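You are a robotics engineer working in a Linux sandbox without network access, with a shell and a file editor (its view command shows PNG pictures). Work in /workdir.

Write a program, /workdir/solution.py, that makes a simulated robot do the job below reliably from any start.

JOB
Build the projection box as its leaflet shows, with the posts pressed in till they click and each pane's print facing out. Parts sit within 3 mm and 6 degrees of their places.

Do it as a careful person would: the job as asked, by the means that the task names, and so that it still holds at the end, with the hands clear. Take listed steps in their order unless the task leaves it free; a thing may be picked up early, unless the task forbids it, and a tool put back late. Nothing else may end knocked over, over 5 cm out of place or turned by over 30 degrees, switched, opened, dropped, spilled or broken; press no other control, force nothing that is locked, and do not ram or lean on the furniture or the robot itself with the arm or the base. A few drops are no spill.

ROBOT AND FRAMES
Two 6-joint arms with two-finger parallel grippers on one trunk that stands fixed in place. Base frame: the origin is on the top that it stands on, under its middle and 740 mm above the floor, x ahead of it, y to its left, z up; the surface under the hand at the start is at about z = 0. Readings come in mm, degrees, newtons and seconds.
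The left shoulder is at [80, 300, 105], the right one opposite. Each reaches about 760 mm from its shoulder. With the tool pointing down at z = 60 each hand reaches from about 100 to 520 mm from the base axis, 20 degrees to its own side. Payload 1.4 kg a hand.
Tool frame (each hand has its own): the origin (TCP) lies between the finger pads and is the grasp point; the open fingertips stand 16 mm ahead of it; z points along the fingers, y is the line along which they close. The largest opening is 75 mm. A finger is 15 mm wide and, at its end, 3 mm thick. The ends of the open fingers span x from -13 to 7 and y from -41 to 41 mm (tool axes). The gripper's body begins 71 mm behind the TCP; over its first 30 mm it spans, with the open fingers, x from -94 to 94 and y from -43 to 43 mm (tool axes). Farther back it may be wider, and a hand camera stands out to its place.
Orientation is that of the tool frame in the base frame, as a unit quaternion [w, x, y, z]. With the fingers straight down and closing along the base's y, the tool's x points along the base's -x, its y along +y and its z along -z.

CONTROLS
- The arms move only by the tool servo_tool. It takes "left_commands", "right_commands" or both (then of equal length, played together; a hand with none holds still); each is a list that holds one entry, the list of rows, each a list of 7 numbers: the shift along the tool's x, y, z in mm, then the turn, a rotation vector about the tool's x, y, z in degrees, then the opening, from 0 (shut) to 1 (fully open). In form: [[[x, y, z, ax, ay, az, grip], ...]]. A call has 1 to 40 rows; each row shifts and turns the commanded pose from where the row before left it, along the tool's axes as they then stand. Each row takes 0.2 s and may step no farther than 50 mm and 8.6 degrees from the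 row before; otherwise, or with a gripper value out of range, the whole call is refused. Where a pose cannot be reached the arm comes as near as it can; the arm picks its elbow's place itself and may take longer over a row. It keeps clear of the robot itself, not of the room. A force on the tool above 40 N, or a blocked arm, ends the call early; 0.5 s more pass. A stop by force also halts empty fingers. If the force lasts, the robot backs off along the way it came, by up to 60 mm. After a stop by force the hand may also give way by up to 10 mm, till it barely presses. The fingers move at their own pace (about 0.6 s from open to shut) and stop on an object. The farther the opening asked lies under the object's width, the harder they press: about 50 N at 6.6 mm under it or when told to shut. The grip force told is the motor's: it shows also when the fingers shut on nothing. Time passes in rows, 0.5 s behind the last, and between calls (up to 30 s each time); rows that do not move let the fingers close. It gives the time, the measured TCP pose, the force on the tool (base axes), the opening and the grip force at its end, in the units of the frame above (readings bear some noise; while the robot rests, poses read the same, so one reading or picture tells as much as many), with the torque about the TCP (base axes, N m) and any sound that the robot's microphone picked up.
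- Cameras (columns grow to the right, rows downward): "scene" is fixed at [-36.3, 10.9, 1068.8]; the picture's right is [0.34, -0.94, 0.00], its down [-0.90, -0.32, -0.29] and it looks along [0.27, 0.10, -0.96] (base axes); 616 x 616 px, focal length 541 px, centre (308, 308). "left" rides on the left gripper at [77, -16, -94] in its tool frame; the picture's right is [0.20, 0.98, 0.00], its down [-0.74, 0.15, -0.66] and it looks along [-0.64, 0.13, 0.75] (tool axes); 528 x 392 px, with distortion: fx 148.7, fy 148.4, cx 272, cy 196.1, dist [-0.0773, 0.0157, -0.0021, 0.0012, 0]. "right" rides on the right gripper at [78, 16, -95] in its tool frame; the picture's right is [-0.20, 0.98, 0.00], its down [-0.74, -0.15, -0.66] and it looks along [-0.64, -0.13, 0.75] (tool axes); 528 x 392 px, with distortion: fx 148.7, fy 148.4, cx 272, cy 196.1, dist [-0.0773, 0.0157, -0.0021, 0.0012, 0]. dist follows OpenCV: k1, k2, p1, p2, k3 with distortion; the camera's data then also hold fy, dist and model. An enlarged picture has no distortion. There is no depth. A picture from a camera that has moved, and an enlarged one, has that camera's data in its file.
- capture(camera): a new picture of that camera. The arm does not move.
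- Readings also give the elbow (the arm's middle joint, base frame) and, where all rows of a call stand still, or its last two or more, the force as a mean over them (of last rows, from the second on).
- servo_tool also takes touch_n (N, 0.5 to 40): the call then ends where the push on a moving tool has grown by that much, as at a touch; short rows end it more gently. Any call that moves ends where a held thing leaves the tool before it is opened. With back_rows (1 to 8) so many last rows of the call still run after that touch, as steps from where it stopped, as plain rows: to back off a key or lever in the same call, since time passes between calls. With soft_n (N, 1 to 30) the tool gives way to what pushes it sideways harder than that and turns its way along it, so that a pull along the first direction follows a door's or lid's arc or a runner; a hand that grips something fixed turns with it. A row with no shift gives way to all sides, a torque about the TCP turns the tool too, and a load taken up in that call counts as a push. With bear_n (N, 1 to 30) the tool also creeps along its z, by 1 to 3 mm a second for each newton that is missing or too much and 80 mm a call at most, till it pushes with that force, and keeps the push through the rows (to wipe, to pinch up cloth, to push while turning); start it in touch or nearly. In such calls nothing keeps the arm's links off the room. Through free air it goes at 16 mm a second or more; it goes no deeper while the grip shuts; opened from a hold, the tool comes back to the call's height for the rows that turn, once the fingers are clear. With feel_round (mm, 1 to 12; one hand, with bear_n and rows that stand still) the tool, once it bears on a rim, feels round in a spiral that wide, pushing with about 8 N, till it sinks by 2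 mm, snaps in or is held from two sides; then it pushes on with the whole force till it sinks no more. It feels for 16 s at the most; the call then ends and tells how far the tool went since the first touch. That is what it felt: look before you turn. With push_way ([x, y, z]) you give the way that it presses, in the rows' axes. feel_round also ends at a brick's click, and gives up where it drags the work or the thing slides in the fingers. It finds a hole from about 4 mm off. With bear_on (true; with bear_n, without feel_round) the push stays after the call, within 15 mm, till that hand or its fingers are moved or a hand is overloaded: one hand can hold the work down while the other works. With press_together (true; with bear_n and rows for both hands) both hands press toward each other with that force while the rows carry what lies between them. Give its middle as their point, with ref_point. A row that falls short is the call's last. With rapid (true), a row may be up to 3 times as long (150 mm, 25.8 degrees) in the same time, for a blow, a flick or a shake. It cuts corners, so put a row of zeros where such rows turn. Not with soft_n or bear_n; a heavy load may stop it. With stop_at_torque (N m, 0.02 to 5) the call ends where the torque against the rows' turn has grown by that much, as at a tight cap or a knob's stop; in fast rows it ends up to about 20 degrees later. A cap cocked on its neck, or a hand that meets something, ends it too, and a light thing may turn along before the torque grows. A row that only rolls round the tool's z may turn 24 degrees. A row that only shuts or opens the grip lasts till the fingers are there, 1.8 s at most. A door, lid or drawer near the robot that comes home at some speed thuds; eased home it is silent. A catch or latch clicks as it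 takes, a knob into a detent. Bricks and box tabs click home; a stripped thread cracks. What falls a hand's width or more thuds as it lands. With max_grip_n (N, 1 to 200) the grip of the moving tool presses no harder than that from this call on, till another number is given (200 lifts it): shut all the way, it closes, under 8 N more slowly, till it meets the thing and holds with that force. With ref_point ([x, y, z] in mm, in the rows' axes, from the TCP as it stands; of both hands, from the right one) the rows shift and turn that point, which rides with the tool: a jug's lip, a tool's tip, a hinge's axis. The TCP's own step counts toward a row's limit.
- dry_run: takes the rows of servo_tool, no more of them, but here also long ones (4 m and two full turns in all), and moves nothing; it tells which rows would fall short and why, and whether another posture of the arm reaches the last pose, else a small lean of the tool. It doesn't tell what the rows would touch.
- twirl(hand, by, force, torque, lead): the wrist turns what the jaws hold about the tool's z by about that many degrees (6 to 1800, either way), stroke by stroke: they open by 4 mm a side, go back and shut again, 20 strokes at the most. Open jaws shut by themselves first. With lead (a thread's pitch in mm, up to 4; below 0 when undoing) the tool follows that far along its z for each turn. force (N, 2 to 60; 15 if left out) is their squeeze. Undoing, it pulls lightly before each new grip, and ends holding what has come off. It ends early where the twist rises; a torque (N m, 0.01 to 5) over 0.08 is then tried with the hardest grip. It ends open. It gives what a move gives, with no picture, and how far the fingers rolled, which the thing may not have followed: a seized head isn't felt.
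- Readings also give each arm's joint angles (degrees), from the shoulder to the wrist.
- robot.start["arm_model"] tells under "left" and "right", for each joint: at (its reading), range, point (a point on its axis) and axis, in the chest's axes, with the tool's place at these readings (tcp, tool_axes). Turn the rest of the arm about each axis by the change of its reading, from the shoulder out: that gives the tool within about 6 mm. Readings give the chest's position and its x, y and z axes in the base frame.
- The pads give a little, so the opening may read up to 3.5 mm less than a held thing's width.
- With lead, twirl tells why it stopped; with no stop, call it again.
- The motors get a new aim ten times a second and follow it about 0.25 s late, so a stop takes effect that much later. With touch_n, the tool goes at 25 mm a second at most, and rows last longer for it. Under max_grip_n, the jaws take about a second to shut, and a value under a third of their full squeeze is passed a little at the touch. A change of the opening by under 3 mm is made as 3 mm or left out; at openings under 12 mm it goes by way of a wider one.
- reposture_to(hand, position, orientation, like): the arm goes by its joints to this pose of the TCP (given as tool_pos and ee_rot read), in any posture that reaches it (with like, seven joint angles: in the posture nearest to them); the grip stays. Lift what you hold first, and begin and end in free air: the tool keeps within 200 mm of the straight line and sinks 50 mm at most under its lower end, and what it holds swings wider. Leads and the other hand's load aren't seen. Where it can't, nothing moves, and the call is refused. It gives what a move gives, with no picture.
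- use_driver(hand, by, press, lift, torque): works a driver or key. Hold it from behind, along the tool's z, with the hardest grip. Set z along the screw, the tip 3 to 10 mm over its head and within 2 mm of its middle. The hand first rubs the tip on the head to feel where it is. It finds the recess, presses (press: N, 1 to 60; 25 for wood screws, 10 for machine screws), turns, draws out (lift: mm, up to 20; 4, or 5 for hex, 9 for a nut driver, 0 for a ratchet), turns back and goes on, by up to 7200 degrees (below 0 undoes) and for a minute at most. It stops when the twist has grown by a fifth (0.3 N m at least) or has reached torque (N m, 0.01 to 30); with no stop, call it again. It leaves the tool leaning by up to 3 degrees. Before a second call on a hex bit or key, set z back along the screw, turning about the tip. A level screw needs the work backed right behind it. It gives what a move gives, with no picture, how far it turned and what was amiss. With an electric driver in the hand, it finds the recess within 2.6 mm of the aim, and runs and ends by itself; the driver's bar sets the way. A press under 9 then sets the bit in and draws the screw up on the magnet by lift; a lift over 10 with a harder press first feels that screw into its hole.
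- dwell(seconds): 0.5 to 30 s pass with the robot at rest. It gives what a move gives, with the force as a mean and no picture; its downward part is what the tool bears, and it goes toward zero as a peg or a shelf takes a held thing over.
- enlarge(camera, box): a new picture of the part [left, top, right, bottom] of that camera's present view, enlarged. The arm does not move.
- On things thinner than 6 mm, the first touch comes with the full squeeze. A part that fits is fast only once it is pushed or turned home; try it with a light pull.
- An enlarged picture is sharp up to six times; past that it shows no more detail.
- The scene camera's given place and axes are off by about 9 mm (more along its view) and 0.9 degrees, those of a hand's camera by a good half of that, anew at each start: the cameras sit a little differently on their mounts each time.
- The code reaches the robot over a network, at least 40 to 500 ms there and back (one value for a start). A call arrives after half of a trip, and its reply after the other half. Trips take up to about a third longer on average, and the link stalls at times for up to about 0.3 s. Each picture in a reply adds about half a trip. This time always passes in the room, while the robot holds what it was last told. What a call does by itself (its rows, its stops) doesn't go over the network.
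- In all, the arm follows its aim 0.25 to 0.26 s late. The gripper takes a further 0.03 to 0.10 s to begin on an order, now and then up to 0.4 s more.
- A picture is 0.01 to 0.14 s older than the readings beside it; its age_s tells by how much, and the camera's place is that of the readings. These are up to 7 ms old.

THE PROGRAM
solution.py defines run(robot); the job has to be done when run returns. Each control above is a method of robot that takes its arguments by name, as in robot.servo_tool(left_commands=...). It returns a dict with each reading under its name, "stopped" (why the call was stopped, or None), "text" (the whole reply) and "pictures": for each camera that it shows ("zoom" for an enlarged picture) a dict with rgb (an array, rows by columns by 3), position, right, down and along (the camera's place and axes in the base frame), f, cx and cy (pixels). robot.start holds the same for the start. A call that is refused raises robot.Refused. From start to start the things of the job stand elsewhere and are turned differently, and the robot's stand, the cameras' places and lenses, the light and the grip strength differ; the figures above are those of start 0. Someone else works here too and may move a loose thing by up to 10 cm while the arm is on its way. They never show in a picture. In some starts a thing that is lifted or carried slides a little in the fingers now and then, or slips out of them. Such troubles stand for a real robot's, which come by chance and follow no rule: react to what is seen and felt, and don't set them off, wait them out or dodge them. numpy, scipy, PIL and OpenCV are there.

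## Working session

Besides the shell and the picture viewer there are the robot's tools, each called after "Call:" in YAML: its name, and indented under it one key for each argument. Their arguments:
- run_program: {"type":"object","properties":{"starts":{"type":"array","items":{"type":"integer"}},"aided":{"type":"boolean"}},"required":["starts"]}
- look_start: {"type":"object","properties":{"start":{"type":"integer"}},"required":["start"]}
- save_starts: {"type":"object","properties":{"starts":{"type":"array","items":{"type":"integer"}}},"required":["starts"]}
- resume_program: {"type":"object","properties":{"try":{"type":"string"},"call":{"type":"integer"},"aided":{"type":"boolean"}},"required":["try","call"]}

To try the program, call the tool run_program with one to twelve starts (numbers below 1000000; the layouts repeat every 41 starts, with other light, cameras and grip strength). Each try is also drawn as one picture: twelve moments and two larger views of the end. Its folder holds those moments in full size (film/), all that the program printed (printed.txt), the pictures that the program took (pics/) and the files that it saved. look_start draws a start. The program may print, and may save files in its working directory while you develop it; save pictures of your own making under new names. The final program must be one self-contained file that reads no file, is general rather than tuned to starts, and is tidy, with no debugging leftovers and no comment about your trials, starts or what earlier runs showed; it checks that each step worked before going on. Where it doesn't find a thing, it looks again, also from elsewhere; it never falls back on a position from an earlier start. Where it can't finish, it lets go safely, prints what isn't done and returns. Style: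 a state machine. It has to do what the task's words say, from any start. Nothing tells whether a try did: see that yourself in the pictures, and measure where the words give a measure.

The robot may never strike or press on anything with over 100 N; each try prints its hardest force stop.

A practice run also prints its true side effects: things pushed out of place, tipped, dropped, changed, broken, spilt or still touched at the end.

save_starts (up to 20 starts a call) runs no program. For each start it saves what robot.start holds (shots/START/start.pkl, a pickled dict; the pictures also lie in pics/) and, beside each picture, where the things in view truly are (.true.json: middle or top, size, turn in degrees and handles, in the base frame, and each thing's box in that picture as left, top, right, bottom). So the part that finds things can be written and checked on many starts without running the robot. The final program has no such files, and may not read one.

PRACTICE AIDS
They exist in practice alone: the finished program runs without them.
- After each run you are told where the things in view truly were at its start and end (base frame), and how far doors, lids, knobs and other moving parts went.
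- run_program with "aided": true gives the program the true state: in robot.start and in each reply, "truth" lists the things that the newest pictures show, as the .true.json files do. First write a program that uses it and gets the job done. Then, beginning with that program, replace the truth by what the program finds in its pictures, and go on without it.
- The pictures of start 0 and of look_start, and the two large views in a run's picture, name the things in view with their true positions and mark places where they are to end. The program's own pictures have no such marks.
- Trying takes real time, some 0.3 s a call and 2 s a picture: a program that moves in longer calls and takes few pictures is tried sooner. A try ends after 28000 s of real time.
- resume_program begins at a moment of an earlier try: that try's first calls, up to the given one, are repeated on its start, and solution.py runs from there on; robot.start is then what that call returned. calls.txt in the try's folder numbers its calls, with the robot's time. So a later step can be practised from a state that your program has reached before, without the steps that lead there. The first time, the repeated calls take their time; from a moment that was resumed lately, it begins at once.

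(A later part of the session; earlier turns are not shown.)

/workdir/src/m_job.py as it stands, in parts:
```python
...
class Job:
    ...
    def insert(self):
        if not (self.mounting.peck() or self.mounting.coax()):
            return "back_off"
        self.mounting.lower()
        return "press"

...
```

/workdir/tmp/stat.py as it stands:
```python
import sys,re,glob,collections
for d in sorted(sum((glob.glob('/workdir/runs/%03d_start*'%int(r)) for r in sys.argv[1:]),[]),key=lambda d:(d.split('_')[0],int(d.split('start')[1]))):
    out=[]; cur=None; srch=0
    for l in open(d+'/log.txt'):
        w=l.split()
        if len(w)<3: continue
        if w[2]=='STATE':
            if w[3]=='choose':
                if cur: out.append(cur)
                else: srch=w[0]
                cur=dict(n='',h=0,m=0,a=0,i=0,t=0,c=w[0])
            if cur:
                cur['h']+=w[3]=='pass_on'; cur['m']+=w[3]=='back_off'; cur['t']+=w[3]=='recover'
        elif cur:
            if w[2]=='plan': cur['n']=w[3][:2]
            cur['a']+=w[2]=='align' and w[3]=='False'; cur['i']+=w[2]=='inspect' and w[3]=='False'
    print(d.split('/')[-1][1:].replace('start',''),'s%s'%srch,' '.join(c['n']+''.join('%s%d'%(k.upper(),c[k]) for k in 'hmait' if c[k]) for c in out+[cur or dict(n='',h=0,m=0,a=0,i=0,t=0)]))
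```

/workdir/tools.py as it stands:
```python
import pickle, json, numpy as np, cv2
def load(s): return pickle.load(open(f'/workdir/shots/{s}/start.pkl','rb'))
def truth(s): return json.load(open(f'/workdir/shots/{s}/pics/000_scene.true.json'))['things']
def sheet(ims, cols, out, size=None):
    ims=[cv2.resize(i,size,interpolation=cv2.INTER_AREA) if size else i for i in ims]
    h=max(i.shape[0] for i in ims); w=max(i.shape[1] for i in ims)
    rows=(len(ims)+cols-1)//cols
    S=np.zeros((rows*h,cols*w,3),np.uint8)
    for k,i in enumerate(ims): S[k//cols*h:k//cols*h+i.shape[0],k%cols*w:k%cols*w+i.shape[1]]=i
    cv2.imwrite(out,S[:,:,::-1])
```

Call:
run_program:
  starts: [305,306,308,309,310,311,312,313,314,315,316,317]
  aided: true

```text
start 305: the program ran to its end; ended at 1658 s after 629 calls; force stops 0; side effects: none; picture: runs/051_start305/film.png
truly, at the start (base frame, mm): projection base middle [287.0, 125.0, 15.0], turned -108.0 degrees; orange step block middle [307.0, 549.0, 35.0], turned 12.0 degrees; blue pane middle [317.0, -202.0, 57.0], turned -87.0 degrees; green pane middle [401.0, -197.0, 57.0], turned -87.0 degrees; yellow pane middle [459.0, 425.0, 26.0], turned -174.0 degrees; grooved post middle [225.0, -127.0, 70.0], turned -87.0 degrees; grooved post middle [228.0, -187.0, 70.0], turned -87.0 degrees; grooved post middle [232.0, -247.0, 70.0], turned -87.0 degrees; grooved post middle [235.0, -307.0, 70.0], turned -87.0 degrees; parts board middle [345.0, -210.0, 14.0], turned -87.0 degrees; parts board middle [356.0, 425.0, 13.0], turned -90.0 degrees; projection box leaflet middle [626.0, 110.0, 133.0], turned -90.0 degrees
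truly, at the end (base frame, mm): projection base middle [221.0, 97.0, 15.0], turned -105.0 degrees; orange step block middle [220.0, 97.0, 45.0], turned -103.0 degrees; orange round boss middle [224.0, 113.0, 42.0], turned -70.0 degrees; blue pane middle [158.0, 114.0, 67.0], turned -105.0 degrees; green pane middle [204.0, 34.0, 67.0], turned -15.0 degrees; yellow pane middle [221.0, 98.0, 129.0], turned -105.0 degrees; grooved post middle [175.0, 177.0, 68.0], turned -105.0 degrees; grooved post middle [141.0, 51.0, 68.0], turned -15.0 degrees; grooved post middle [267.0, 17.0, 68.0], turned -105.0 degrees; grooved post middle [301.0, 143.0, 68.0], turned 75.0 degrees; parts board middle [356.0, 425.0, 13.0], turned -90.0 degrees; parts board middle [344.0, -209.0, 14.0], turned -87.0 degrees
92 Setback in the state 'calibrate': the base is not where it was
625 The projection box is built.

start 306: the program ran to its end; ended at 1269 s after 550 calls; force stops 0; side effects: none; picture: runs/051_start306/film.png
truly, at the start (base frame, mm): projection base middle [267.0, 146.0, 15.0], turned 174.0 degrees; orange step block middle [186.0, 411.0, 35.0], turned -62.0 degrees; orange round boss middle [493.0, 445.0, 28.0], turned -178.0 degrees; blue pane middle [313.0, -138.0, 57.0], turned -90.0 degrees; green pane middle [398.0, -138.0, 57.0], turned -90.0 degrees; yellow pane middle [358.0, 390.0, 22.0], turned -94.0 degrees; grooved post middle [224.0, -59.0, 70.0], turned -90.0 degrees; grooved post middle [224.0, -119.0, 70.0], turned -90.0 degrees; grooved post middle [224.0, -179.0, 70.0], turned -90.0 degrees; grooved post middle [225.0, -239.0, 70.0], turned -90.0 degrees; parts board middle [339.0, -148.0, 14.0], turned -90.0 degrees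; parts board middle [343.0, 487.0, 13.0], turned -86.0 degrees; projection box leaflet middle [631.0, 177.0, 133.0], turned -90.0 degrees
truly, at the end (base frame, mm): projection base middle [267.0, 146.0, 15.0], turned 174.0 degrees; orange step block middle [266.0, 146.0, 45.0], turned 174.0 degrees; orange round boss middle [282.0, 144.0, 42.0], turned 140.0 degrees; blue pane middle [273.0, 210.0, 67.0], turned 174.0 degrees; green pane middle [202.0, 152.0, 67.0], turned -96.0 degrees; yellow pane middle [267.0, 146.0, 129.0], turned 174.0 degrees; grooved post middle [324.0, 74.0, 68.0], turned -6.0 degrees; grooved post middle [209.0, 217.0, 68.0], turned -6.0 degrees; grooved post middle [338.0, 203.0, 68.0], turned -96.0 degrees; grooved post middle [195.0, 88.0, 68.0], turned -6.0 degrees; parts board middle [343.0, 487.0, 13.0], turned -86.0 degrees; parts board middle [339.0, -148.0, 14.0], turned -90.0 degrees
320 Setback in the state 'present': a pose was not reached
546 The projection box is built.

start 308: the program ran to its end; ended at 1390 s after 678 calls; force stops 0; side effects: none; picture: runs/051_start308/film.png
truly, at the start (base frame, mm): projection base middle [385.0, 129.0, 15.0], turned 91.0 degrees; orange step block middle [201.0, 503.0, 35.0], turned 134.0 degrees; orange round boss middle [255.0, 338.0, 20.0], turned 115.0 degrees; blue pane middle [289.0, -154.0, 57.0], turned -92.0 degrees; green pane middle [374.0, -157.0, 57.0], turned -92.0 degrees; yellow pane middle [478.0, 533.0, 22.0], turned -167.0 degrees; grooved post middle [203.0, -71.0, 70.0], turned -92.0 degrees; grooved post middle [201.0, -131.0, 70.0], turned -92.0 degrees; grooved post middle [199.0, -191.0, 70.0], turned -92.0 degrees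; grooved post middle [197.0, -251.0, 70.0], turned -92.0 degrees; parts board middle [315.0, -165.0, 14.0], turned -92.0 degrees; parts board middle [339.0, 515.0, 13.0], turned -86.0 degrees; projection box leaflet middle [624.0, 141.0, 133.0], turned -89.0 degrees
truly, at the end (base frame, mm): projection base middle [385.0, 129.0, 15.0], turned 91.0 degrees; orange step block middle [385.0, 129.0, 45.0], turned 91.0 degrees; orange round boss middle [385.0, 113.0, 42.0], turned -6.0 degrees; blue pane middle [336.0, -165.0, 38.0], turned -92.0 degrees; green pane middle [378.0, -157.0, 57.0], turned -92.0 degrees; yellow pane middle [478.0, 533.0, 22.0], turned -167.0 degrees; grooved post middle [451.0, 65.0, 68.0], turned 0.0 degrees; grooved post middle [321.0, 63.0, 68.0], turned 1.0 degrees; grooved post middle [449.0, 195.0, 68.0], turned 0.0 degrees; grooved post middle [319.0, 193.0, 68.0], turned -89.0 degrees; parts board middle [315.0, -165.0, 14.0], turned -92.0 degrees; parts board middle [338.0, 515.0, 13.0], turned -86.0 degrees
399 Setback in the state 'carry': the blue pane has left the fingers
443 Setback in the state 'survey': the blue pane is not where it was
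484 Setback in the state 'survey': no way to bring the blue pane to its place
494 Setback in the state 'survey': the blue pane is not where it was
520 Setback in the state 'locate': the blue pane is not where it was
566 Setback in the state 'survey': the blue pane is not where it was
589 Setback in the state 'survey': the blue pane is not where it was
600 Setback in the state 'survey': the blue pane is not where it was
623 Setback in the state 'survey': the blue pane is not where it was
654 Setback in the state 'survey': the blue pane is not where it was
678 Setback in the state 'survey': the blue pane is not where it was

start 309: the program ran to its end; ended at 1344 s after 555 calls; force stops 0; side effects: none; picture: runs/051_start309/film.png
truly, at the start (base frame, mm): projection base middle [312.0, -33.0, 15.0], turned -62.0 degrees; orange step block middle [197.0, 161.0, 35.0], turned -46.0 degrees; orange round boss middle [275.0, 205.0, 28.0], turned -163.0 degrees; blue pane middle [310.0, -380.0, 57.0], turned -99.0 degrees; green pane middle [393.0, -393.0, 57.0], turned -99.0 degrees; yellow pane middle [477.0, 324.0, 24.0], turned -167.0 degrees; grooved post middle [235.0, -286.0, 70.0], turned -99.0 degrees; grooved post middle [226.0, -345.0, 70.0], turned -99.0 degrees; grooved post middle [216.0, -405.0, 70.0], turned -99.0 degrees; grooved post middle [206.0, -464.0, 70.0], turned -99.0 degrees; parts board middle [356.0, 275.0, 13.0], turned -90.0 degrees; parts board middle [334.0, -394.0, 14.0], turned -99.0 degrees; projection box leaflet middle [626.0, -40.0, 133.0], turned -90.0 degrees
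truly, at the end (base frame, mm): projection base middle [312.0, -33.0, 15.0], turned -62.0 degrees; orange step block middle [313.0, -33.0, 45.0], turned -63.0 degrees; orange round boss middle [305.0, -19.0, 42.0], turned -109.0 degrees; blue pane middle [255.0, -63.0, 67.0], turned -62.0 degrees; green pane middle [343.0, -90.0, 67.0], turned 28.0 degrees; yellow pane middle [313.0, -33.0, 129.0], turned -62.0 degrees; grooved post middle [339.0, 55.0, 68.0], turned -61.0 degrees; grooved post middle [285.0, -121.0, 68.0], turned -62.0 degrees; grooved post middle [225.0, -6.0, 68.0], turned -62.0 degrees; grooved post middle [400.0, -60.0, 68.0], turned -61.0 degrees; parts board middle [333.0, -394.0, 14.0], turned -99.0 degrees; parts board middle [356.0, 275.0, 13.0], turned -90.0 degrees
355 Setback in the state 'carry': the blue pane has left the fingers
551 The projection box is built.

start 310: the program ran to its end; ended at 843 s after 412 calls; force stops 0; side effects: none; picture: runs/051_start310/film.png
truly, at the start (base frame, mm): projection base middle [329.0, 167.0, 15.0], turned 135.0 degrees; orange step block middle [182.0, 540.0, 33.0], turned -101.0 degrees; orange round boss middle [349.0, 366.0, 28.0], turned -59.0 degrees; blue pane middle [321.0, -170.0, 57.0], turned -89.0 degrees; green pane middle [406.0, -169.0, 57.0], turned -89.0 degrees; yellow pane middle [436.0, 518.0, 25.0], turned 33.0 degrees; grooved post middle [231.0, -91.0, 70.0], turned -89.0 degrees; grooved post middle [232.0, -151.0, 70.0], turned -89.0 degrees; grooved post middle [233.0, -211.0, 70.0], turned -89.0 degrees; grooved post middle [233.0, -271.0, 70.0], turned -89.0 degrees; parts board middle [347.0, -179.0, 14.0], turned -89.0 degrees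; parts board middle [356.0, 459.0, 13.0], turned -90.0 degrees; projection box leaflet middle [626.0, 160.0, 133.0], turned -90.0 degrees
truly, at the end (base frame, mm): projection base middle [329.0, 167.0, 15.0], turned 135.0 degrees; orange step block middle [329.0, 167.0, 45.0], turned 135.0 degrees; orange round boss middle [340.0, 157.0, 42.0], turned -109.0 degrees; blue pane middle [321.0, -170.0, 57.0], turned -89.0 degrees; green pane middle [449.0, -140.0, 21.0], turned -10.0 degrees; yellow pane middle [436.0, 518.0, 25.0], turned 33.0 degrees; grooved post middle [421.0, 166.0, 68.0], turned -45.0 degrees; grooved post middle [237.0, 168.0, 68.0], turned -45.0 degrees; grooved post middle [329.0, 259.0, 68.0], turned -46.0 degrees; grooved post middle [328.0, 75.0, 68.0], turned -45.0 degrees; parts board middle [347.0, -179.0, 14.0], turned -89.0 degrees; parts board middle [356.0, 459.0, 13.0], turned -90.0 degrees; projection box leaflet middle [626.0, 160.0, 133.0], turned -90.0 degrees
352 Setback in the state 'carry': the green pane has left the fingers
363 Setback in the state 'survey': no way to bring the green pane to its place
369 Setback in the state 'survey': no way to bring the green pane to its place
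374 Setback in the state 'survey': no way to bring the green pane to its place
382 Setback in the state 'survey': no way to bring the green pane to its place
387 Setback in the state 'survey': no way to bring the green pane to its place
392 Setback in the state 'survey': no way to bring the green pane to its place
397 Setback in the state 'survey': no way to bring the green pane to its place
402 Setback in the state 'survey': no way to bring the green pane to its place
407 Setback in the state 'survey': no way to bring the green pane to its place
412 Setback in the state 'survey': no way to bring the green pane to its place

start 311: the program ran to its end; ended at 1428 s after 609 calls; force stops 0; side effects: none; picture: runs/051_start311/film.png
truly, at the start (base frame, mm): projection base middle [252.0, 45.0, 15.0], turned -40.0 degrees; orange step block middle [198.0, 261.0, 35.0], turned 161.0 degrees; orange round boss middle [429.0, 279.0, 28.0], turned -106.0 degrees; blue pane middle [308.0, -258.0, 57.0], turned -86.0 degrees; green pane middle [393.0, -253.0, 57.0], turned -86.0 degrees; yellow pane middle [336.0, 443.0, 25.0], turned 141.0 degrees; grooved post middle [214.0, -184.0, 70.0], turned -86.0 degrees; grooved post middle [218.0, -244.0, 70.0], turned -86.0 degrees; grooved post middle [222.0, -304.0, 70.0], turned -86.0 degrees; grooved post middle [226.0, -364.0, 70.0], turned -86.0 degrees; parts board middle [335.0, -266.0, 14.0], turned -86.0 degrees; parts board middle [289.0, 386.0, 13.0], turned -91.0 degrees; projection box leaflet middle [631.0, 54.0, 133.0], turned -91.0 degrees
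truly, at the end (base frame, mm): projection base middle [252.0, 45.0, 15.0], turned -40.0 degrees; orange step block middle [252.0, 46.0, 45.0], turned -41.0 degrees; orange round boss middle [240.0, 56.0, 42.0], turned -115.0 degrees; blue pane middle [209.0, -4.0, 67.0], turned -40.0 degrees; green pane middle [301.0, 3.0, 67.0], turned 50.0 degrees; yellow pane middle [252.0, 46.0, 129.0], turned -40.0 degrees; grooved post middle [244.0, 137.0, 68.0], turned -41.0 degrees; grooved post middle [160.0, 38.0, 68.0], turned -40.0 degrees; grooved post middle [343.0, 53.0, 68.0], turned 50.0 degrees; grooved post middle [259.0, -46.0, 68.0], turned -41.0 degrees; parts board middle [335.0, -265.0, 14.0], turned -87.0 degrees; parts board middle [289.0, 386.0, 13.0], turned -91.0 degrees
405 Setback in the state 'carry': the blue pane has left the fingers
605 The projection box is built.

start 312: the program ran to its end; ended at 1692 s after 670 calls; force stops 0; side effects: none; picture: runs/051_start312/film.png
truly, at the start (base frame, mm): projection base middle [271.0, 133.0, 15.0], turned 10.0 degrees; orange step block middle [213.0, 344.0, 27.0], turned -174.0 degrees; orange round boss middle [329.0, 337.0, 20.0], turned 88.0 degrees; blue pane middle [293.0, -167.0, 57.0], turned -84.0 degrees; green pane middle [378.0, -159.0, 57.0], turned -84.0 degrees; yellow pane middle [338.0, 504.0, 27.0], turned -47.0 degrees; grooved post middle [197.0, -96.0, 70.0], turned -84.0 degrees; grooved post middle [203.0, -156.0, 70.0], turned -84.0 degrees; grooved post middle [209.0, -216.0, 70.0], turned -84.0 degrees; grooved post middle [215.0, -275.0, 70.0], turned -84.0 degrees; parts board middle [320.0, -174.0, 14.0], turned -84.0 degrees; parts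 board middle [329.0, 505.0, 13.0], turned -101.0 degrees; projection box leaflet middle [626.0, 160.0, 133.0], turned -90.0 degrees
truly, at the end (base frame, mm): projection base middle [271.0, 133.0, 15.0], turned 10.0 degrees; orange step block middle [271.0, 134.0, 45.0], turned 8.0 degrees; orange round boss middle [254.0, 132.0, 42.0], turned 4.0 degrees; blue pane middle [282.0, 69.0, 67.0], turned 10.0 degrees; green pane middle [335.0, 145.0, 67.0], turned 100.0 degrees; yellow pane middle [270.0, 133.0, 129.0], turned 10.0 degrees; grooved post middle [195.0, 186.0, 68.0], turned 10.0 degrees; grooved post middle [346.0, 80.0, 68.0], turned -80.0 degrees; grooved post middle [218.0, 58.0, 68.0], turned 10.0 degrees; grooved post middle [323.0, 208.0, 68.0], turned -80.0 degrees; parts board middle [329.0, 505.0, 13.0], turned -101.0 degrees; parts board middle [320.0, -173.0, 14.0], turned -85.0 degrees
373 Setback in the state 'carry': the blue pane has left the fingers
402 Setback in the state 'pick': the fingers did not get the blue pane
666 The projection box is built.

start 313: the program ran to its end; ended at 4564 s after 2330 calls; force stops 0; side effects: none; picture: runs/051_start313/film.png
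truly, at the start (base frame, mm): projection base middle [336.0, 165.0, 15.0], turned 19.0 degrees; orange step block middle [231.0, 388.0, 35.0], turned 104.0 degrees; orange round boss middle [215.0, 610.0, 28.0], turned 35.0 degrees; blue pane middle [301.0, -166.0, 57.0], turned -96.0 degrees; green pane middle [385.0, -175.0, 57.0], turned -96.0 degrees; yellow pane middle [461.0, 501.0, 25.0], turned 89.0 degrees; grooved post middle [221.0, -78.0, 70.0], turned -96.0 degrees; grooved post middle [214.0, -137.0, 70.0], turned -96.0 degrees; grooved post middle [208.0, -197.0, 70.0], turned -96.0 degrees; grooved post middle [202.0, -257.0, 70.0], turned -96.0 degrees; parts board middle [326.0, -179.0, 14.0], turned -96.0 degrees; parts board middle [345.0, 496.0, 13.0], turned -90.0 degrees; projection box leaflet middle [623.0, 92.0, 133.0], turned -88.0 degrees
truly, at the end (base frame, mm): projection base middle [336.0, 165.0, 15.0], turned 19.0 degrees; orange step block middle [335.0, 166.0, 45.0], turned 17.0 degrees; orange round boss middle [320.0, 162.0, 42.0], turned 53.0 degrees; blue pane middle [299.0, -165.0, 57.0], turned -96.0 degrees; green pane middle [344.0, -149.0, 38.0], turned -95.0 degrees; yellow pane middle [461.0, 501.0, 25.0], turned 89.0 degrees; grooved post middle [253.0, 205.0, 68.0], turned 19.0 degrees; grooved post middle [418.0, 125.0, 68.0], turned -72.0 degrees; grooved post middle [376.0, 248.0, 68.0], turned -71.0 degrees; grooved post middle [295.0, 82.0, 68.0], turned 19.0 degrees; parts board middle [326.0, -178.0, 14.0], turned -96.0 degrees; parts board middle [345.0, 496.0, 13.0], turned -90.0 degrees
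410 Setback in the state 'carry': the green pane has left the fingers
597 Setback in the state 'survey': the green pane is not where it was
817 Setback in the state 'search': the green pane cannot be found
1047 Setback in the state 'search': the green pane cannot be found
1171 Setback in the state 'survey': the green pane is not where it was
1381 Setback in the state 'locate': the green pane is not where it was
1547 Setback in the state 'locate': the green pane is not where it was
1759 Setback in the state 'search': the green pane cannot be found
1976 Setback in the state 'search': the green pane cannot be found
2120 Setback in the state 'locate': the green pane is not where it was
2330 Setback in the state 'search': the green pane cannot be found

start 314: the program ran to its end; ended at 3706 s after 1853 calls; force stops 0; side effects: none; picture: runs/051_start314/film.png
truly, at the start (base frame, mm): projection base middle [300.0, 169.0, 15.0], turned -164.0 degrees; orange step block middle [210.0, 359.0, 35.0], turned 163.0 degrees; orange round boss middle [186.0, 551.0, 28.0], turned 52.0 degrees; blue pane middle [291.0, -171.0, 57.0], turned -87.0 degrees; green pane middle [376.0, -167.0, 57.0], turned -87.0 degrees; yellow pane middle [382.0, 521.0, 24.0], turned -164.0 degrees; grooved post middle [198.0, -95.0, 70.0], turned -87.0 degrees; grooved post middle [201.0, -155.0, 70.0], turned -87.0 degrees; grooved post middle [204.0, -215.0, 70.0], turned -87.0 degrees; grooved post middle [207.0, -275.0, 70.0], turned -87.0 degrees; parts board middle [318.0, -180.0, 14.0], turned -87.0 degrees; parts board middle [345.0, 454.0, 13.0], turned -86.0 degrees; projection box leaflet middle [626.0, 160.0, 133.0], turned -90.0 degrees
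truly, at the end (base frame, mm): projection base middle [300.0, 169.0, 15.0], turned -164.0 degrees; orange step block middle [300.0, 170.0, 45.0], turned -163.0 degrees; orange round boss middle [316.0, 175.0, 42.0], turned 102.0 degrees; blue pane middle [289.0, -171.0, 57.0], turned -87.0 degrees; green pane middle [333.0, -200.0, 38.0], turned -89.0 degrees; yellow pane middle [382.0, 521.0, 24.0], turned -164.0 degrees; grooved post middle [220.0, 215.0, 68.0], turned 16.0 degrees; grooved post middle [381.0, 124.0, 68.0], turned 16.0 degrees; grooved post middle [255.0, 89.0, 68.0], turned 15.0 degrees; grooved post middle [346.0, 250.0, 68.0], turned -74.0 degrees; parts board middle [317.0, -179.0, 14.0], turned -87.0 degrees
425 Setback in the state 'carry': the green pane has left the fingers
587 Setback in the state 'search': the green pane cannot be found
746 Setback in the state 'search': the green pane cannot be found
889 Setback in the state 'search': the green pane cannot be found
1055 Setback in the state 'search': the green pane cannot be found
1223 Setback in the state 'search': the green pane cannot be found
1256 Setback in the state 'locate': the green pane is not where it was
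1404 Setback in the state 'search': the green pane cannot be found
1567 Setback in the state 'locate': the green pane is not where it was
1715 Setback in the state 'search': the green pane cannot be found
1853 Setback in the state 'search': the green pane cannot be found

start 315: the program ran to its end; ended at 1712 s after 682 calls; force stops 0; side effects: none; picture: runs/051_start315/film.png
truly, at the start (base frame, mm): projection base middle [302.0, 168.0, 15.0], turned -142.0 degrees; orange step block middle [208.0, 442.0, 35.0], turned 26.0 degrees; orange round boss middle [220.0, 604.0, 28.0], turned 38.0 degrees; blue pane middle [282.0, -176.0, 57.0], turned -93.0 degrees; green pane middle [367.0, -179.0, 57.0], turned -93.0 degrees; yellow pane middle [414.0, 539.0, 26.0], turned -177.0 degrees; grooved post middle [197.0, -92.0, 70.0], turned -93.0 degrees; grooved post middle [194.0, -152.0, 70.0], turned -93.0 degrees; grooved post middle [192.0, -212.0, 70.0], turned -93.0 degrees; grooved post middle [189.0, -272.0, 70.0], turned -93.0 degrees; parts board middle [308.0, -187.0, 14.0], turned -93.0 degrees; parts board middle [355.0, 507.0, 13.0], turned -90.0 degrees; projection box leaflet middle [616.0, 120.0, 133.0], turned -86.0 degrees
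truly, at the end (base frame, mm): projection base middle [302.0, 168.0, 15.0], turned -142.0 degrees; orange step block middle [302.0, 169.0, 45.0], turned -141.0 degrees; orange round boss middle [314.0, 179.0, 42.0], turned -84.0 degrees; blue pane middle [262.0, 220.0, 67.0], turned -142.0 degrees; green pane middle [251.0, 128.0, 67.0], turned -52.0 degrees; yellow pane middle [302.0, 169.0, 129.0], turned -142.0 degrees; grooved post middle [313.0, 260.0, 68.0], turned -53.0 degrees; grooved post middle [211.0, 179.0, 68.0], turned -52.0 degrees; grooved post middle [393.0, 157.0, 68.0], turned 38.0 degrees; grooved post middle [291.0, 77.0, 68.0], turned 37.0 degrees; parts board middle [308.0, -186.0, 14.0], turned -93.0 degrees; parts board middle [355.0, 507.0, 13.0], turned -90.0 degrees
475 Setback in the state 'carry': the blue pane has left the fingers
678 The projection box is built.

start 316: the program ran to its end; ended at 1722 s after 674 calls; force stops 0; side effects: none; picture: runs/051_start316/film.png
truly, at the start (base frame, mm): projection base middle [334.0, 187.0, 15.0], turned -90.0 degrees; orange step block middle [186.0, 372.0, 33.0], turned -101.0 degrees; orange round boss middle [264.0, 561.0, 28.0], turned -175.0 degrees; blue pane middle [310.0, -136.0, 57.0], turned -96.0 degrees; green pane middle [394.0, -145.0, 57.0], turned -96.0 degrees; yellow pane middle [395.0, 440.0, 27.0], turned -23.0 degrees; grooved post middle [230.0, -47.0, 70.0], turned -96.0 degrees; grooved post middle [224.0, -107.0, 70.0], turned -96.0 degrees; grooved post middle [218.0, -167.0, 70.0], turned -96.0 degrees; grooved post middle [211.0, -226.0, 70.0], turned -96.0 degrees; parts board middle [335.0, -149.0, 14.0], turned -96.0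 degrees; parts board middle [356.0, 475.0, 13.0], turned -90.0 degrees; projection box leaflet middle [629.0, 153.0, 133.0], turned -90.0 degrees
truly, at the end (base frame, mm): projection base middle [334.0, 187.0, 15.0], turned -90.0 degrees; orange step block middle [333.0, 187.0, 45.0], turned -88.0 degrees; orange round boss middle [333.0, 203.0, 42.0], turned 125.0 degrees; blue pane middle [269.0, 186.0, 67.0], turned -90.0 degrees; green pane middle [334.0, 121.0, 67.0], turned 0.0 degrees; yellow pane middle [334.0, 187.0, 129.0], turned -90.0 degrees; grooved post middle [269.0, 122.0, 68.0], turned 0.0 degrees; grooved post middle [399.0, 122.0, 68.0], turned -90.0 degrees; grooved post middle [269.0, 252.0, 68.0], turned -90.0 degrees; grooved post middle [399.0, 252.0, 68.0], turned -90.0 degrees; parts board middle [356.0, 475.0, 13.0], turned -90.0 degrees; parts board middle [336.0, -149.0, 14.0], turned -96.0 degrees
461 Setback in the state 'carry': the blue pane has left the fingers
670 The projection box is built.

start 317: the program ran to its end; ended at 2071 s after 859 calls; force stops 0; side effects: none; picture: runs/051_start317/film.png
truly, at the start (base frame, mm): projection base middle [336.0, -230.0, 15.0], turned 78.0 degrees; orange step block middle [142.0, 82.0, 35.0], turned -172.0 degrees; orange round boss middle [392.0, 0.0, 28.0], turned 38.0 degrees; blue pane middle [240.0, -539.0, 57.0], turned -92.0 degrees; green pane middle [325.0, -542.0, 57.0], turned -92.0 degrees; yellow pane middle [385.0, 192.0, 24.0], turned -30.0 degrees; grooved post middle [155.0, -456.0, 70.0], turned -92.0 degrees; grooved post middle [153.0, -516.0, 70.0], turned -92.0 degrees; grooved post middle [150.0, -575.0, 70.0], turned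 -92.0 degrees; grooved post middle [148.0, -635.0, 70.0], turned -92.0 degrees; projection box leaflet middle [576.0, -190.0, 133.0], turned -90.0 degrees; parts board middle [306.0, 125.0, 13.0], turned -90.0 degrees; parts board middle [266.0, -550.0, 14.0], turned -92.0 degrees; red drape middle [517.0, 610.0, 21.0], its own corners [[533.0, 645.0, 1.0], [431.0, 710.0, 1.0], [521.0, 528.0, 2.0], [614.0, 539.0, 1.0]], 24% lying open
truly, at the end (base frame, mm): projection base middle [336.0, -230.0, 15.0], turned 78.0 degrees; orange step block middle [335.0, -230.0, 45.0], turned 76.0 degrees; orange round boss middle [331.0, -245.0, 42.0], turned 147.0 degrees; blue pane middle [399.0, -244.0, 67.0], turned 78.0 degrees; green pane middle [350.0, -166.0, 67.0], turned 168.0 degrees; yellow pane middle [336.0, -231.0, 129.0], turned 78.0 degrees; grooved post middle [386.0, -307.0, 68.0], turned -10.0 degrees; grooved post middle [413.0, -180.0, 68.0], turned -11.0 degrees; grooved post middle [286.0, -153.0, 68.0], turned 78.0 degrees; grooved post middle [259.0, -280.0, 68.0], turned 77.0 degrees; projection box leaflet middle [576.0, -190.0, 133.0], turned -90.0 degrees; parts board middle [266.0, -550.0, 14.0], turned -92.0 degrees; parts board middle [306.0, 125.0, 13.0], turned -90.0 degrees
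413 Setback in the state 'carry': the blue pane has left the fingers
855 The projection box is built.
```

```bash
cd /workdir; python tmp/stat.py 51; for s in 308 310 313 314; do echo == $s; grep -E "DROP|SHIFT|spot (scene|left|right)|true error|plan " runs/051_start$s/log.txt | sed -n '/DROP/,$p' | head -22 | cut -c1-140; done
```

```text
51_305 s138 bl bo po po po poH2 grA1 bl toM1 
51_306 s84 bl bo po po po poT1 blH2 gr to 
51_308 s102 bl bo po po po po blT1 blT1 blT1 blT1 blT1 blT1 blT1 blT1 blT1 blT1 bl
51_309 s77 bl bo po po po po blT1 blH1 gr toH2 
51_310 s77 bl bo po po po po grT1 grT1 grT1 grT1 grT1 grT1 grT1 grT1 grT1 grT1 gr
51_311 s90 bl bo po po poH2 po blT1 blH1 gr toH2 
51_312 s86 bl bo po po po po blT1 blT1 blH2 grH2 to 
51_313 s112 bl bo po po po po grT1 grT3 grT1 grT1 grT3 grT1
51_314 s96 bl bo po po po po grT6 grT2 grT2
51_315 s85 bl bo po poM2A1 po poH2 blT1 blH2 gr to 
51_316 s120 bl bo po po po poH2 blT1 blH1 gr to 
51_317 s110 blM1 bo po po po po blT1 blH2 grH2A1 toH2M2A1 
== 308
397  827.6 DROP at [ 308. -153.   79.]
401  833.0 SHIFT blue pane [ 47. -11. -19.] 0 tilt 54
401  833.0 SHIFT green pane [4. 0. 0.] 0 tilt 4
402  833.0  spot scene blue pane None
403  833.0  spot left blue pane None
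408  833.0  spot right blue pane None
414  849.3  spot right blue pane None
419  849.3  spot scene blue pane None
428  876.3  spot left blue pane None
433  876.3  spot scene blue pane 0.68 (11 -3 -32, 160 42)BAD
433  876.3   plan blue pane None
433  876.3   plan blue pane None
433  876.3   plan blue pane None
443  910.0  spot right blue pane None
450  922.3  spot scene blue pane None
451  922.3  spot left blue pane None
456  922.3  spot right blue pane None
463  945.4  spot right blue pane 0.61 (87 15 -25, 0 36)BAD
463  945.4   plan blue pane None
463  945.4   plan blue pane None
463  945.4   plan blue pane None
466  962.1   sight true error (76 13 4, 0 35)BAD
== 310
350  754.4 DROP at [ 412. -179.   72.]
354  759.6 SHIFT green pane [ 43.  29. -36.] 79 tilt 91
354  759.6  spot scene green pane None
355  759.6  spot left green pane None
359  759.6  spot right green pane 0.84 (3 -4 0, 10 0)
359  759.6   plan green pane None
359  759.6   plan green pane None
359  759.6   plan green pane None
362  771.3   sight true error (3 1 0, 12 0)BAD
363  771.3   plan green pane None
363  771.3   plan green pane None
363  771.3   plan green pane None
365  776.8   plan green pane None
365  776.8   plan green pane None
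365  776.8   plan green pane None
368  781.1   sight true error (3 1 0, 12 0)BAD
369  781.1   plan green pane None
369  781.1   plan green pane None
369  781.1   plan green pane None
370  784.4   plan green pane None
370  784.4   plan green pane None
370  784.4   plan green pane None
== 313
408  888.1 DROP at [ 382. -131.   56.]
413  896.3 SHIFT green pane [-41.  26. -19.] 1 tilt 53
416  896.3  spot scene green pane None
421  896.3  spot left green pane None
422  896.3  spot right green pane None
431  925.7  spot right green pane None
435  925.7  spot scene green pane None
444  951.6  spot left green pane None
449  951.6  spot scene green pane None
452  974.1  spot left green pane None
457  974.1  spot scene green pane None
462  990.6  spot right green pane None
466  990.6  spot scene green pane None
471 1007.4  spot left green pane None
476 1007.4  spot scene green pane None
479 1024.6  spot left green pane None
484 1024.6  spot scene green pane None
487 1040.6  spot left green pane None
492 1040.6  spot scene green pane None
495 1055.7  spot left green pane None
500 1055.7  spot scene green pane None
503 1069.9  spot left green pane None
== 314
423  987.7 DROP at [ 386. -162.   81.]
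427  993.6 SHIFT green pane [-43. -33. -19.] -2 tilt 53
427  993.6  spot scene green pane None
428  993.6  spot left green pane None
432  993.6  spot right green pane None
439 1006.6  spot right green pane None
440 1006.6  spot scene green pane None
449 1028.4  spot left green pane None
450 1028.4  spot scene green pane None
453 1041.6  spot left green pane None
455 1041.6  spot scene green pane None
464 1055.4  spot right green pane None
465 1055.4  spot scene green pane None
470 1077.7  spot left green pane None
473 1077.7  spot scene green pane None
476 1088.2  spot left green pane None
480 1088.2  spot scene green pane None
483 1097.5  spot left green pane None
486 1097.5  spot scene green pane None
493 1106.6  spot left green pane None
496 1106.6  spot scene green pane None
504 1128.2  spot right green pane None
```

```bash
cd /workdir && for s in 308 310 313 314; do echo == $s; grep -E "DROP|fit[0-9]+ (spot|sight)" runs/051_start$s/log.txt | sed -n '/DROP/,$p' | head -14 | cut -c1-140; done; ls runs/051_start313/pics | sed -n '150,175p' | tr '\n' ' '
```

```text
== 308
397  827.6 DROP at [ 308. -153.   79.]
402  833.0   fit179 spot s blue pane share 0.16 n 167 moved [ 0.8 -6.7  1.7  0.7  0.1 16.3] d 1098 1.3s
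405  833.0   fit180 spot r blue pane share 0.41 n 142 moved [ -13.9   -1.6   -3.6   -4.     4.2 -171.5] d 240 2.1s
406  833.0   fit181 spot r blue pane share 0.58 n 114 moved [-22.6  -1.8  -0.3  -6.4  11.1 -14.6] d 309 6.2s
406  833.0   fit182 spot r blue pane share 0.58 n 113 moved [-0.3 -0.6 -0.6 -0.3  0.8 -0.6] d 310 3.6s
407  833.0   fit183 spot r blue pane share 0.41 n 190 moved [ 21.2   3.5   4.  -20.   -0.7 173.4] d 276 8.4s
408  833.0   fit184 spot r blue pane share 0.41 n 178 moved [  7.9   0.   46.4 -69.1  59.9  62.3] d 221 8.5s
412  849.3   fit185 spot r blue pane share 0.21 n 94 moved [ -5.2   0.1   0.5  -2.    0.3 -24.6] d 354 2.3s
413  849.3   fit186 spot r blue pane share 0.43 n 151 moved [-38.1   0.4  29.1  -1.3  42.   -0.4] d 383 4.1s
414  849.3   fit187 spot r blue pane share 0.36 n 132 moved [ -22.1   19.9   20.6  -16.    11.3 -169.9] d 481 4.8s
416  849.3   fit188 spot s blue pane share 0.80 n 86 moved [  6.1   0.4  78.   -3.  129.1 124. ] d 1111 5.1s
416  849.3   fit189 spot s blue pane share 0.88 n 85 moved [ 7.1  2.5 -0.4  1.7 -1.6 -0.4] d 1113 2.3s
417  849.3   fit190 spot s blue pane share 0.57 n 177 moved [ 0.7  0.3 -1.3  0.2 -1.8 -1.4] d 1145 2.3s
417  849.3   fit191 spot s blue pane share 0.57 n 180 moved [ 3.  -0.5 -0.2  0.  -0.2  0.6] d 1146 2.4s
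== 310
350  754.4 DROP at [ 412. -179.   72.]
357  759.6   fit141 spot r green pane share 0.59 n 418 moved [ 12.2  25.8   3.1 -20.1 -24.3 172.2] d 367 6.3s
358  759.6   fit142 spot r green pane share 0.41 n 297 moved [-24.8 -10.7   3.4  -6.3  14.    6.7] d 227 4.6s
359  759.6   fit143 spot r green pane share 0.88 n 429 moved [  -8.6   16.9  -12.6  -27.7    5.4 -166.6] d 190 9.1s
359  759.6   fit144 spot r green pane share 0.88 n 429 moved [-0. -0. -0. -0. -0.  0.] d 190 6.9s
362  771.3   fit145 sight r green pane share 0.87 n 376 moved [ 0.3  0.1 -0.6 -0.1 -0.   0.1] d 185 4.3s
368  781.1   fit146 sight r green pane share 0.88 n 378 moved [ 0.2 -0.3  0.   0.1  0.1  0. ] d 185 1.1s
373  788.4   fit147 sight r green pane share 0.87 n 413 moved [-0.8  0.3  0.1 -0.1 -0.1 -0.1] d 193 4.2s
378  795.9   fit148 sight r green pane share 0.85 n 346 moved [ 1.2  0.3  0.8  0.3 -0.1 -0.2] d 205 3.8s
380  795.9   fit149 spot r green pane share 0.46 n 322 moved [ -1.7 -24.4  -1.6 -14.5  -0.3  -6.6] d 345 4.8s
381  795.9   fit150 spot r green pane share 0.84 n 363 moved [ -53.    16.5   13.9  -49.6    7.4 -162.1] d 205 9.2s
381  795.9   fit151 spot r green pane share 0.85 n 363 moved [-0.  -0.1 -0.  -0.   0.   0. ] d 205 5.5s
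386  807.1   fit152 sight r green pane share 0.87 n 380 moved [-0.4  0.1 -0.5  0.1  0.1  0.1] d 200 3.5s
391  813.8   fit153 sight r green pane share 0.88 n 402 moved [ 0.1 -0.3  0.2 -0.   0.   0. ] d 208 2.6s
== 313
408  888.1 DROP at [ 382. -131.   56.]
414  896.3   fit163 spot s green pane share 0.43 n 212 moved [  3.6 -13.8   1.3  -3.5   1.7 -15.5] d 1534 3.4s
415  896.3   fit164 spot s green pane share 0.33 n 126 moved [ 32.6 -24.2  19.2 -15.2   3.9 162.3] d 1609 5.6s
416  896.3   fit165 spot s green pane share 0.40 n 114 moved [ -38.5  -23.3   27.7  -52.2   -0.2 -170.8] d 1517 5.1s
418  896.3   fit166 spot l green pane share 0.32 n 190 moved [-0.8  8.3  7.8  7.6 -2.9 -4.3] d 289 3.5s
419  896.3   fit167 spot l green pane share 0.53 n 209 moved [ 2.  -9.6 -0.1 -5.4 -2.9  0.3] d 247 6.7s
419  896.3   fit168 spot l green pane share 0.55 n 204 moved [-1.4 -1.5 -0.4 -2.6 -0.   0. ] d 247 4.1s
420  896.3   fit169 spot l green pane share 0.32 n 229 moved [  11.9    2.8   -7.7   -3.5   -1.5 -176.7] d 275 5.5s
421  896.3   fit170 spot l green pane share 0.25 n 195 moved [ 12.1   3.6   6.7 -19.4  -6.4 178.3] d 270 7.1s
428  925.7   fit171 spot r green pane share 0.40 n 195 moved [-10.3   3.2   1.3   4.1  -1.5  -5. ] d 356 3.2s
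429  925.7   fit172 spot r green pane share 0.07 n 168 moved [  1.1  -0.7  -0.6   1.6  -2.3 175.6] d 393 3.9s
430  925.7   fit173 spot r green pane share 0.36 n 207 moved [ 13.5 -19.5   1.9  -8.1  -2.1  -5. ] d 422 3.9s
431  925.7   fit174 spot r green pane share 0.22 n 203 moved [ 6.9 -5.2  1.7  2.6 -2.5  8.8] d 415 4.4s
433  925.7   fit175 spot s green pane share 0.27 n 277 moved [ -6.8  -7.1   5.3  -3.3   0.6 -27.9] d 1526 7.6s
== 314
423  987.7 DROP at [ 386. -162.   81.]
430  993.6   fit160 spot r green pane share 0.52 n 232 moved [  1.2   3.4   9.2  -3.1 -11.  179.1] d 238 5.5s
430  993.6   fit161 spot r green pane share 0.49 n 232 moved [ 1.1 -1.2 -0.4 -2.9 -0.7  1.9] d 238 5.3s
431  993.6   fit162 spot r green pane share 0.07 n 87 moved [  4.3   1.3   3.1   0.7   1.3 174.7] d 268 5.4s
432  993.6   fit163 spot r green pane share 0.23 n 324 moved [ -17.9    3.5    5.9  -21.3    9.4 -176.7] d 255 4.8s
436 1006.6   fit164 spot r green pane share 0.38 n 194 moved [-6.5  1.8  0.9  2.1 -1.8  4.2] d 382 3.1s
437 1006.6   fit165 spot r green pane share 0.30 n 233 moved [-0.5  2.7  4.   4.8 -0.3  9.4] d 414 5.2s
438 1006.6   fit166 spot r green pane share 0.40 n 95 moved [ -1.9   3.3  88.5   9.7 136.9 116. ] d 393 4.7s
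439 1006.6   fit167 spot r green pane share 0.22 n 285 moved [-9.2  4.7  1.2  0.4 -0.3  2. ] d 373 2.6s
446 1028.4   fit168 spot l green pane share 0.29 n 191 moved [-4.1  3.3  0.8  2.4  4.4 -1.1] d 400 3.7s
447 1028.4   fit169 spot l green pane share 0.35 n 259 moved [   1.9   -7.1   -3.8    3.5   -1.  -175.3] d 444 5.1s
448 1028.4   fit170 spot l green pane share 0.36 n 246 moved [ 0.8 -2.4  4.8 -0.5  2.7 -1.5] d 469 4.8s
449 1028.4   fit171 spot l green pane share 0.30 n 199 moved [-26.2   4.7  82.7  93.2   6.3   3.3] d 418 2.5s
455 1041.6   fit172 spot s green pane share 0.25 n 204 moved [ 1.5 11.6 -4.4  4.4 -0.   3.7] d 1451 3.8s
1040_scene.png 1041_zoom.json 1041_zoom.png 1042_zoom.json 1042_zoom.png 1043_zoom.json 1043_zoom.png 1044_zoom.json 1044_zoom.png 1049_right.json 1049_right.png 1050_scene.json 1050_scene.png 1053_right.json 1053_right.png 1054_scene.json 1054_scene.png 1055_zoom.json 1055_zoom.png 1056_zoom.json 1056_zoom.png 1057_zoom.json 1057_zoom.png 105_left.json 105_left.png 1062_left.json 
```

```bash
cd /workdir && python - <<'EOF'
import sys,cv2
sys.path.insert(0,'/workdir')
from tools import sheet
ims=[cv2.imread('runs/051_start%d/fits/%03d.jpg'%k)[:,:792,::-1] for k in ((308,181),(308,186),(310,145),(310,148),(313,167),(314,160))]
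sheet(ims,3,'tmp/v.png',(528,392))
EOF
```

```text
(no output)
```

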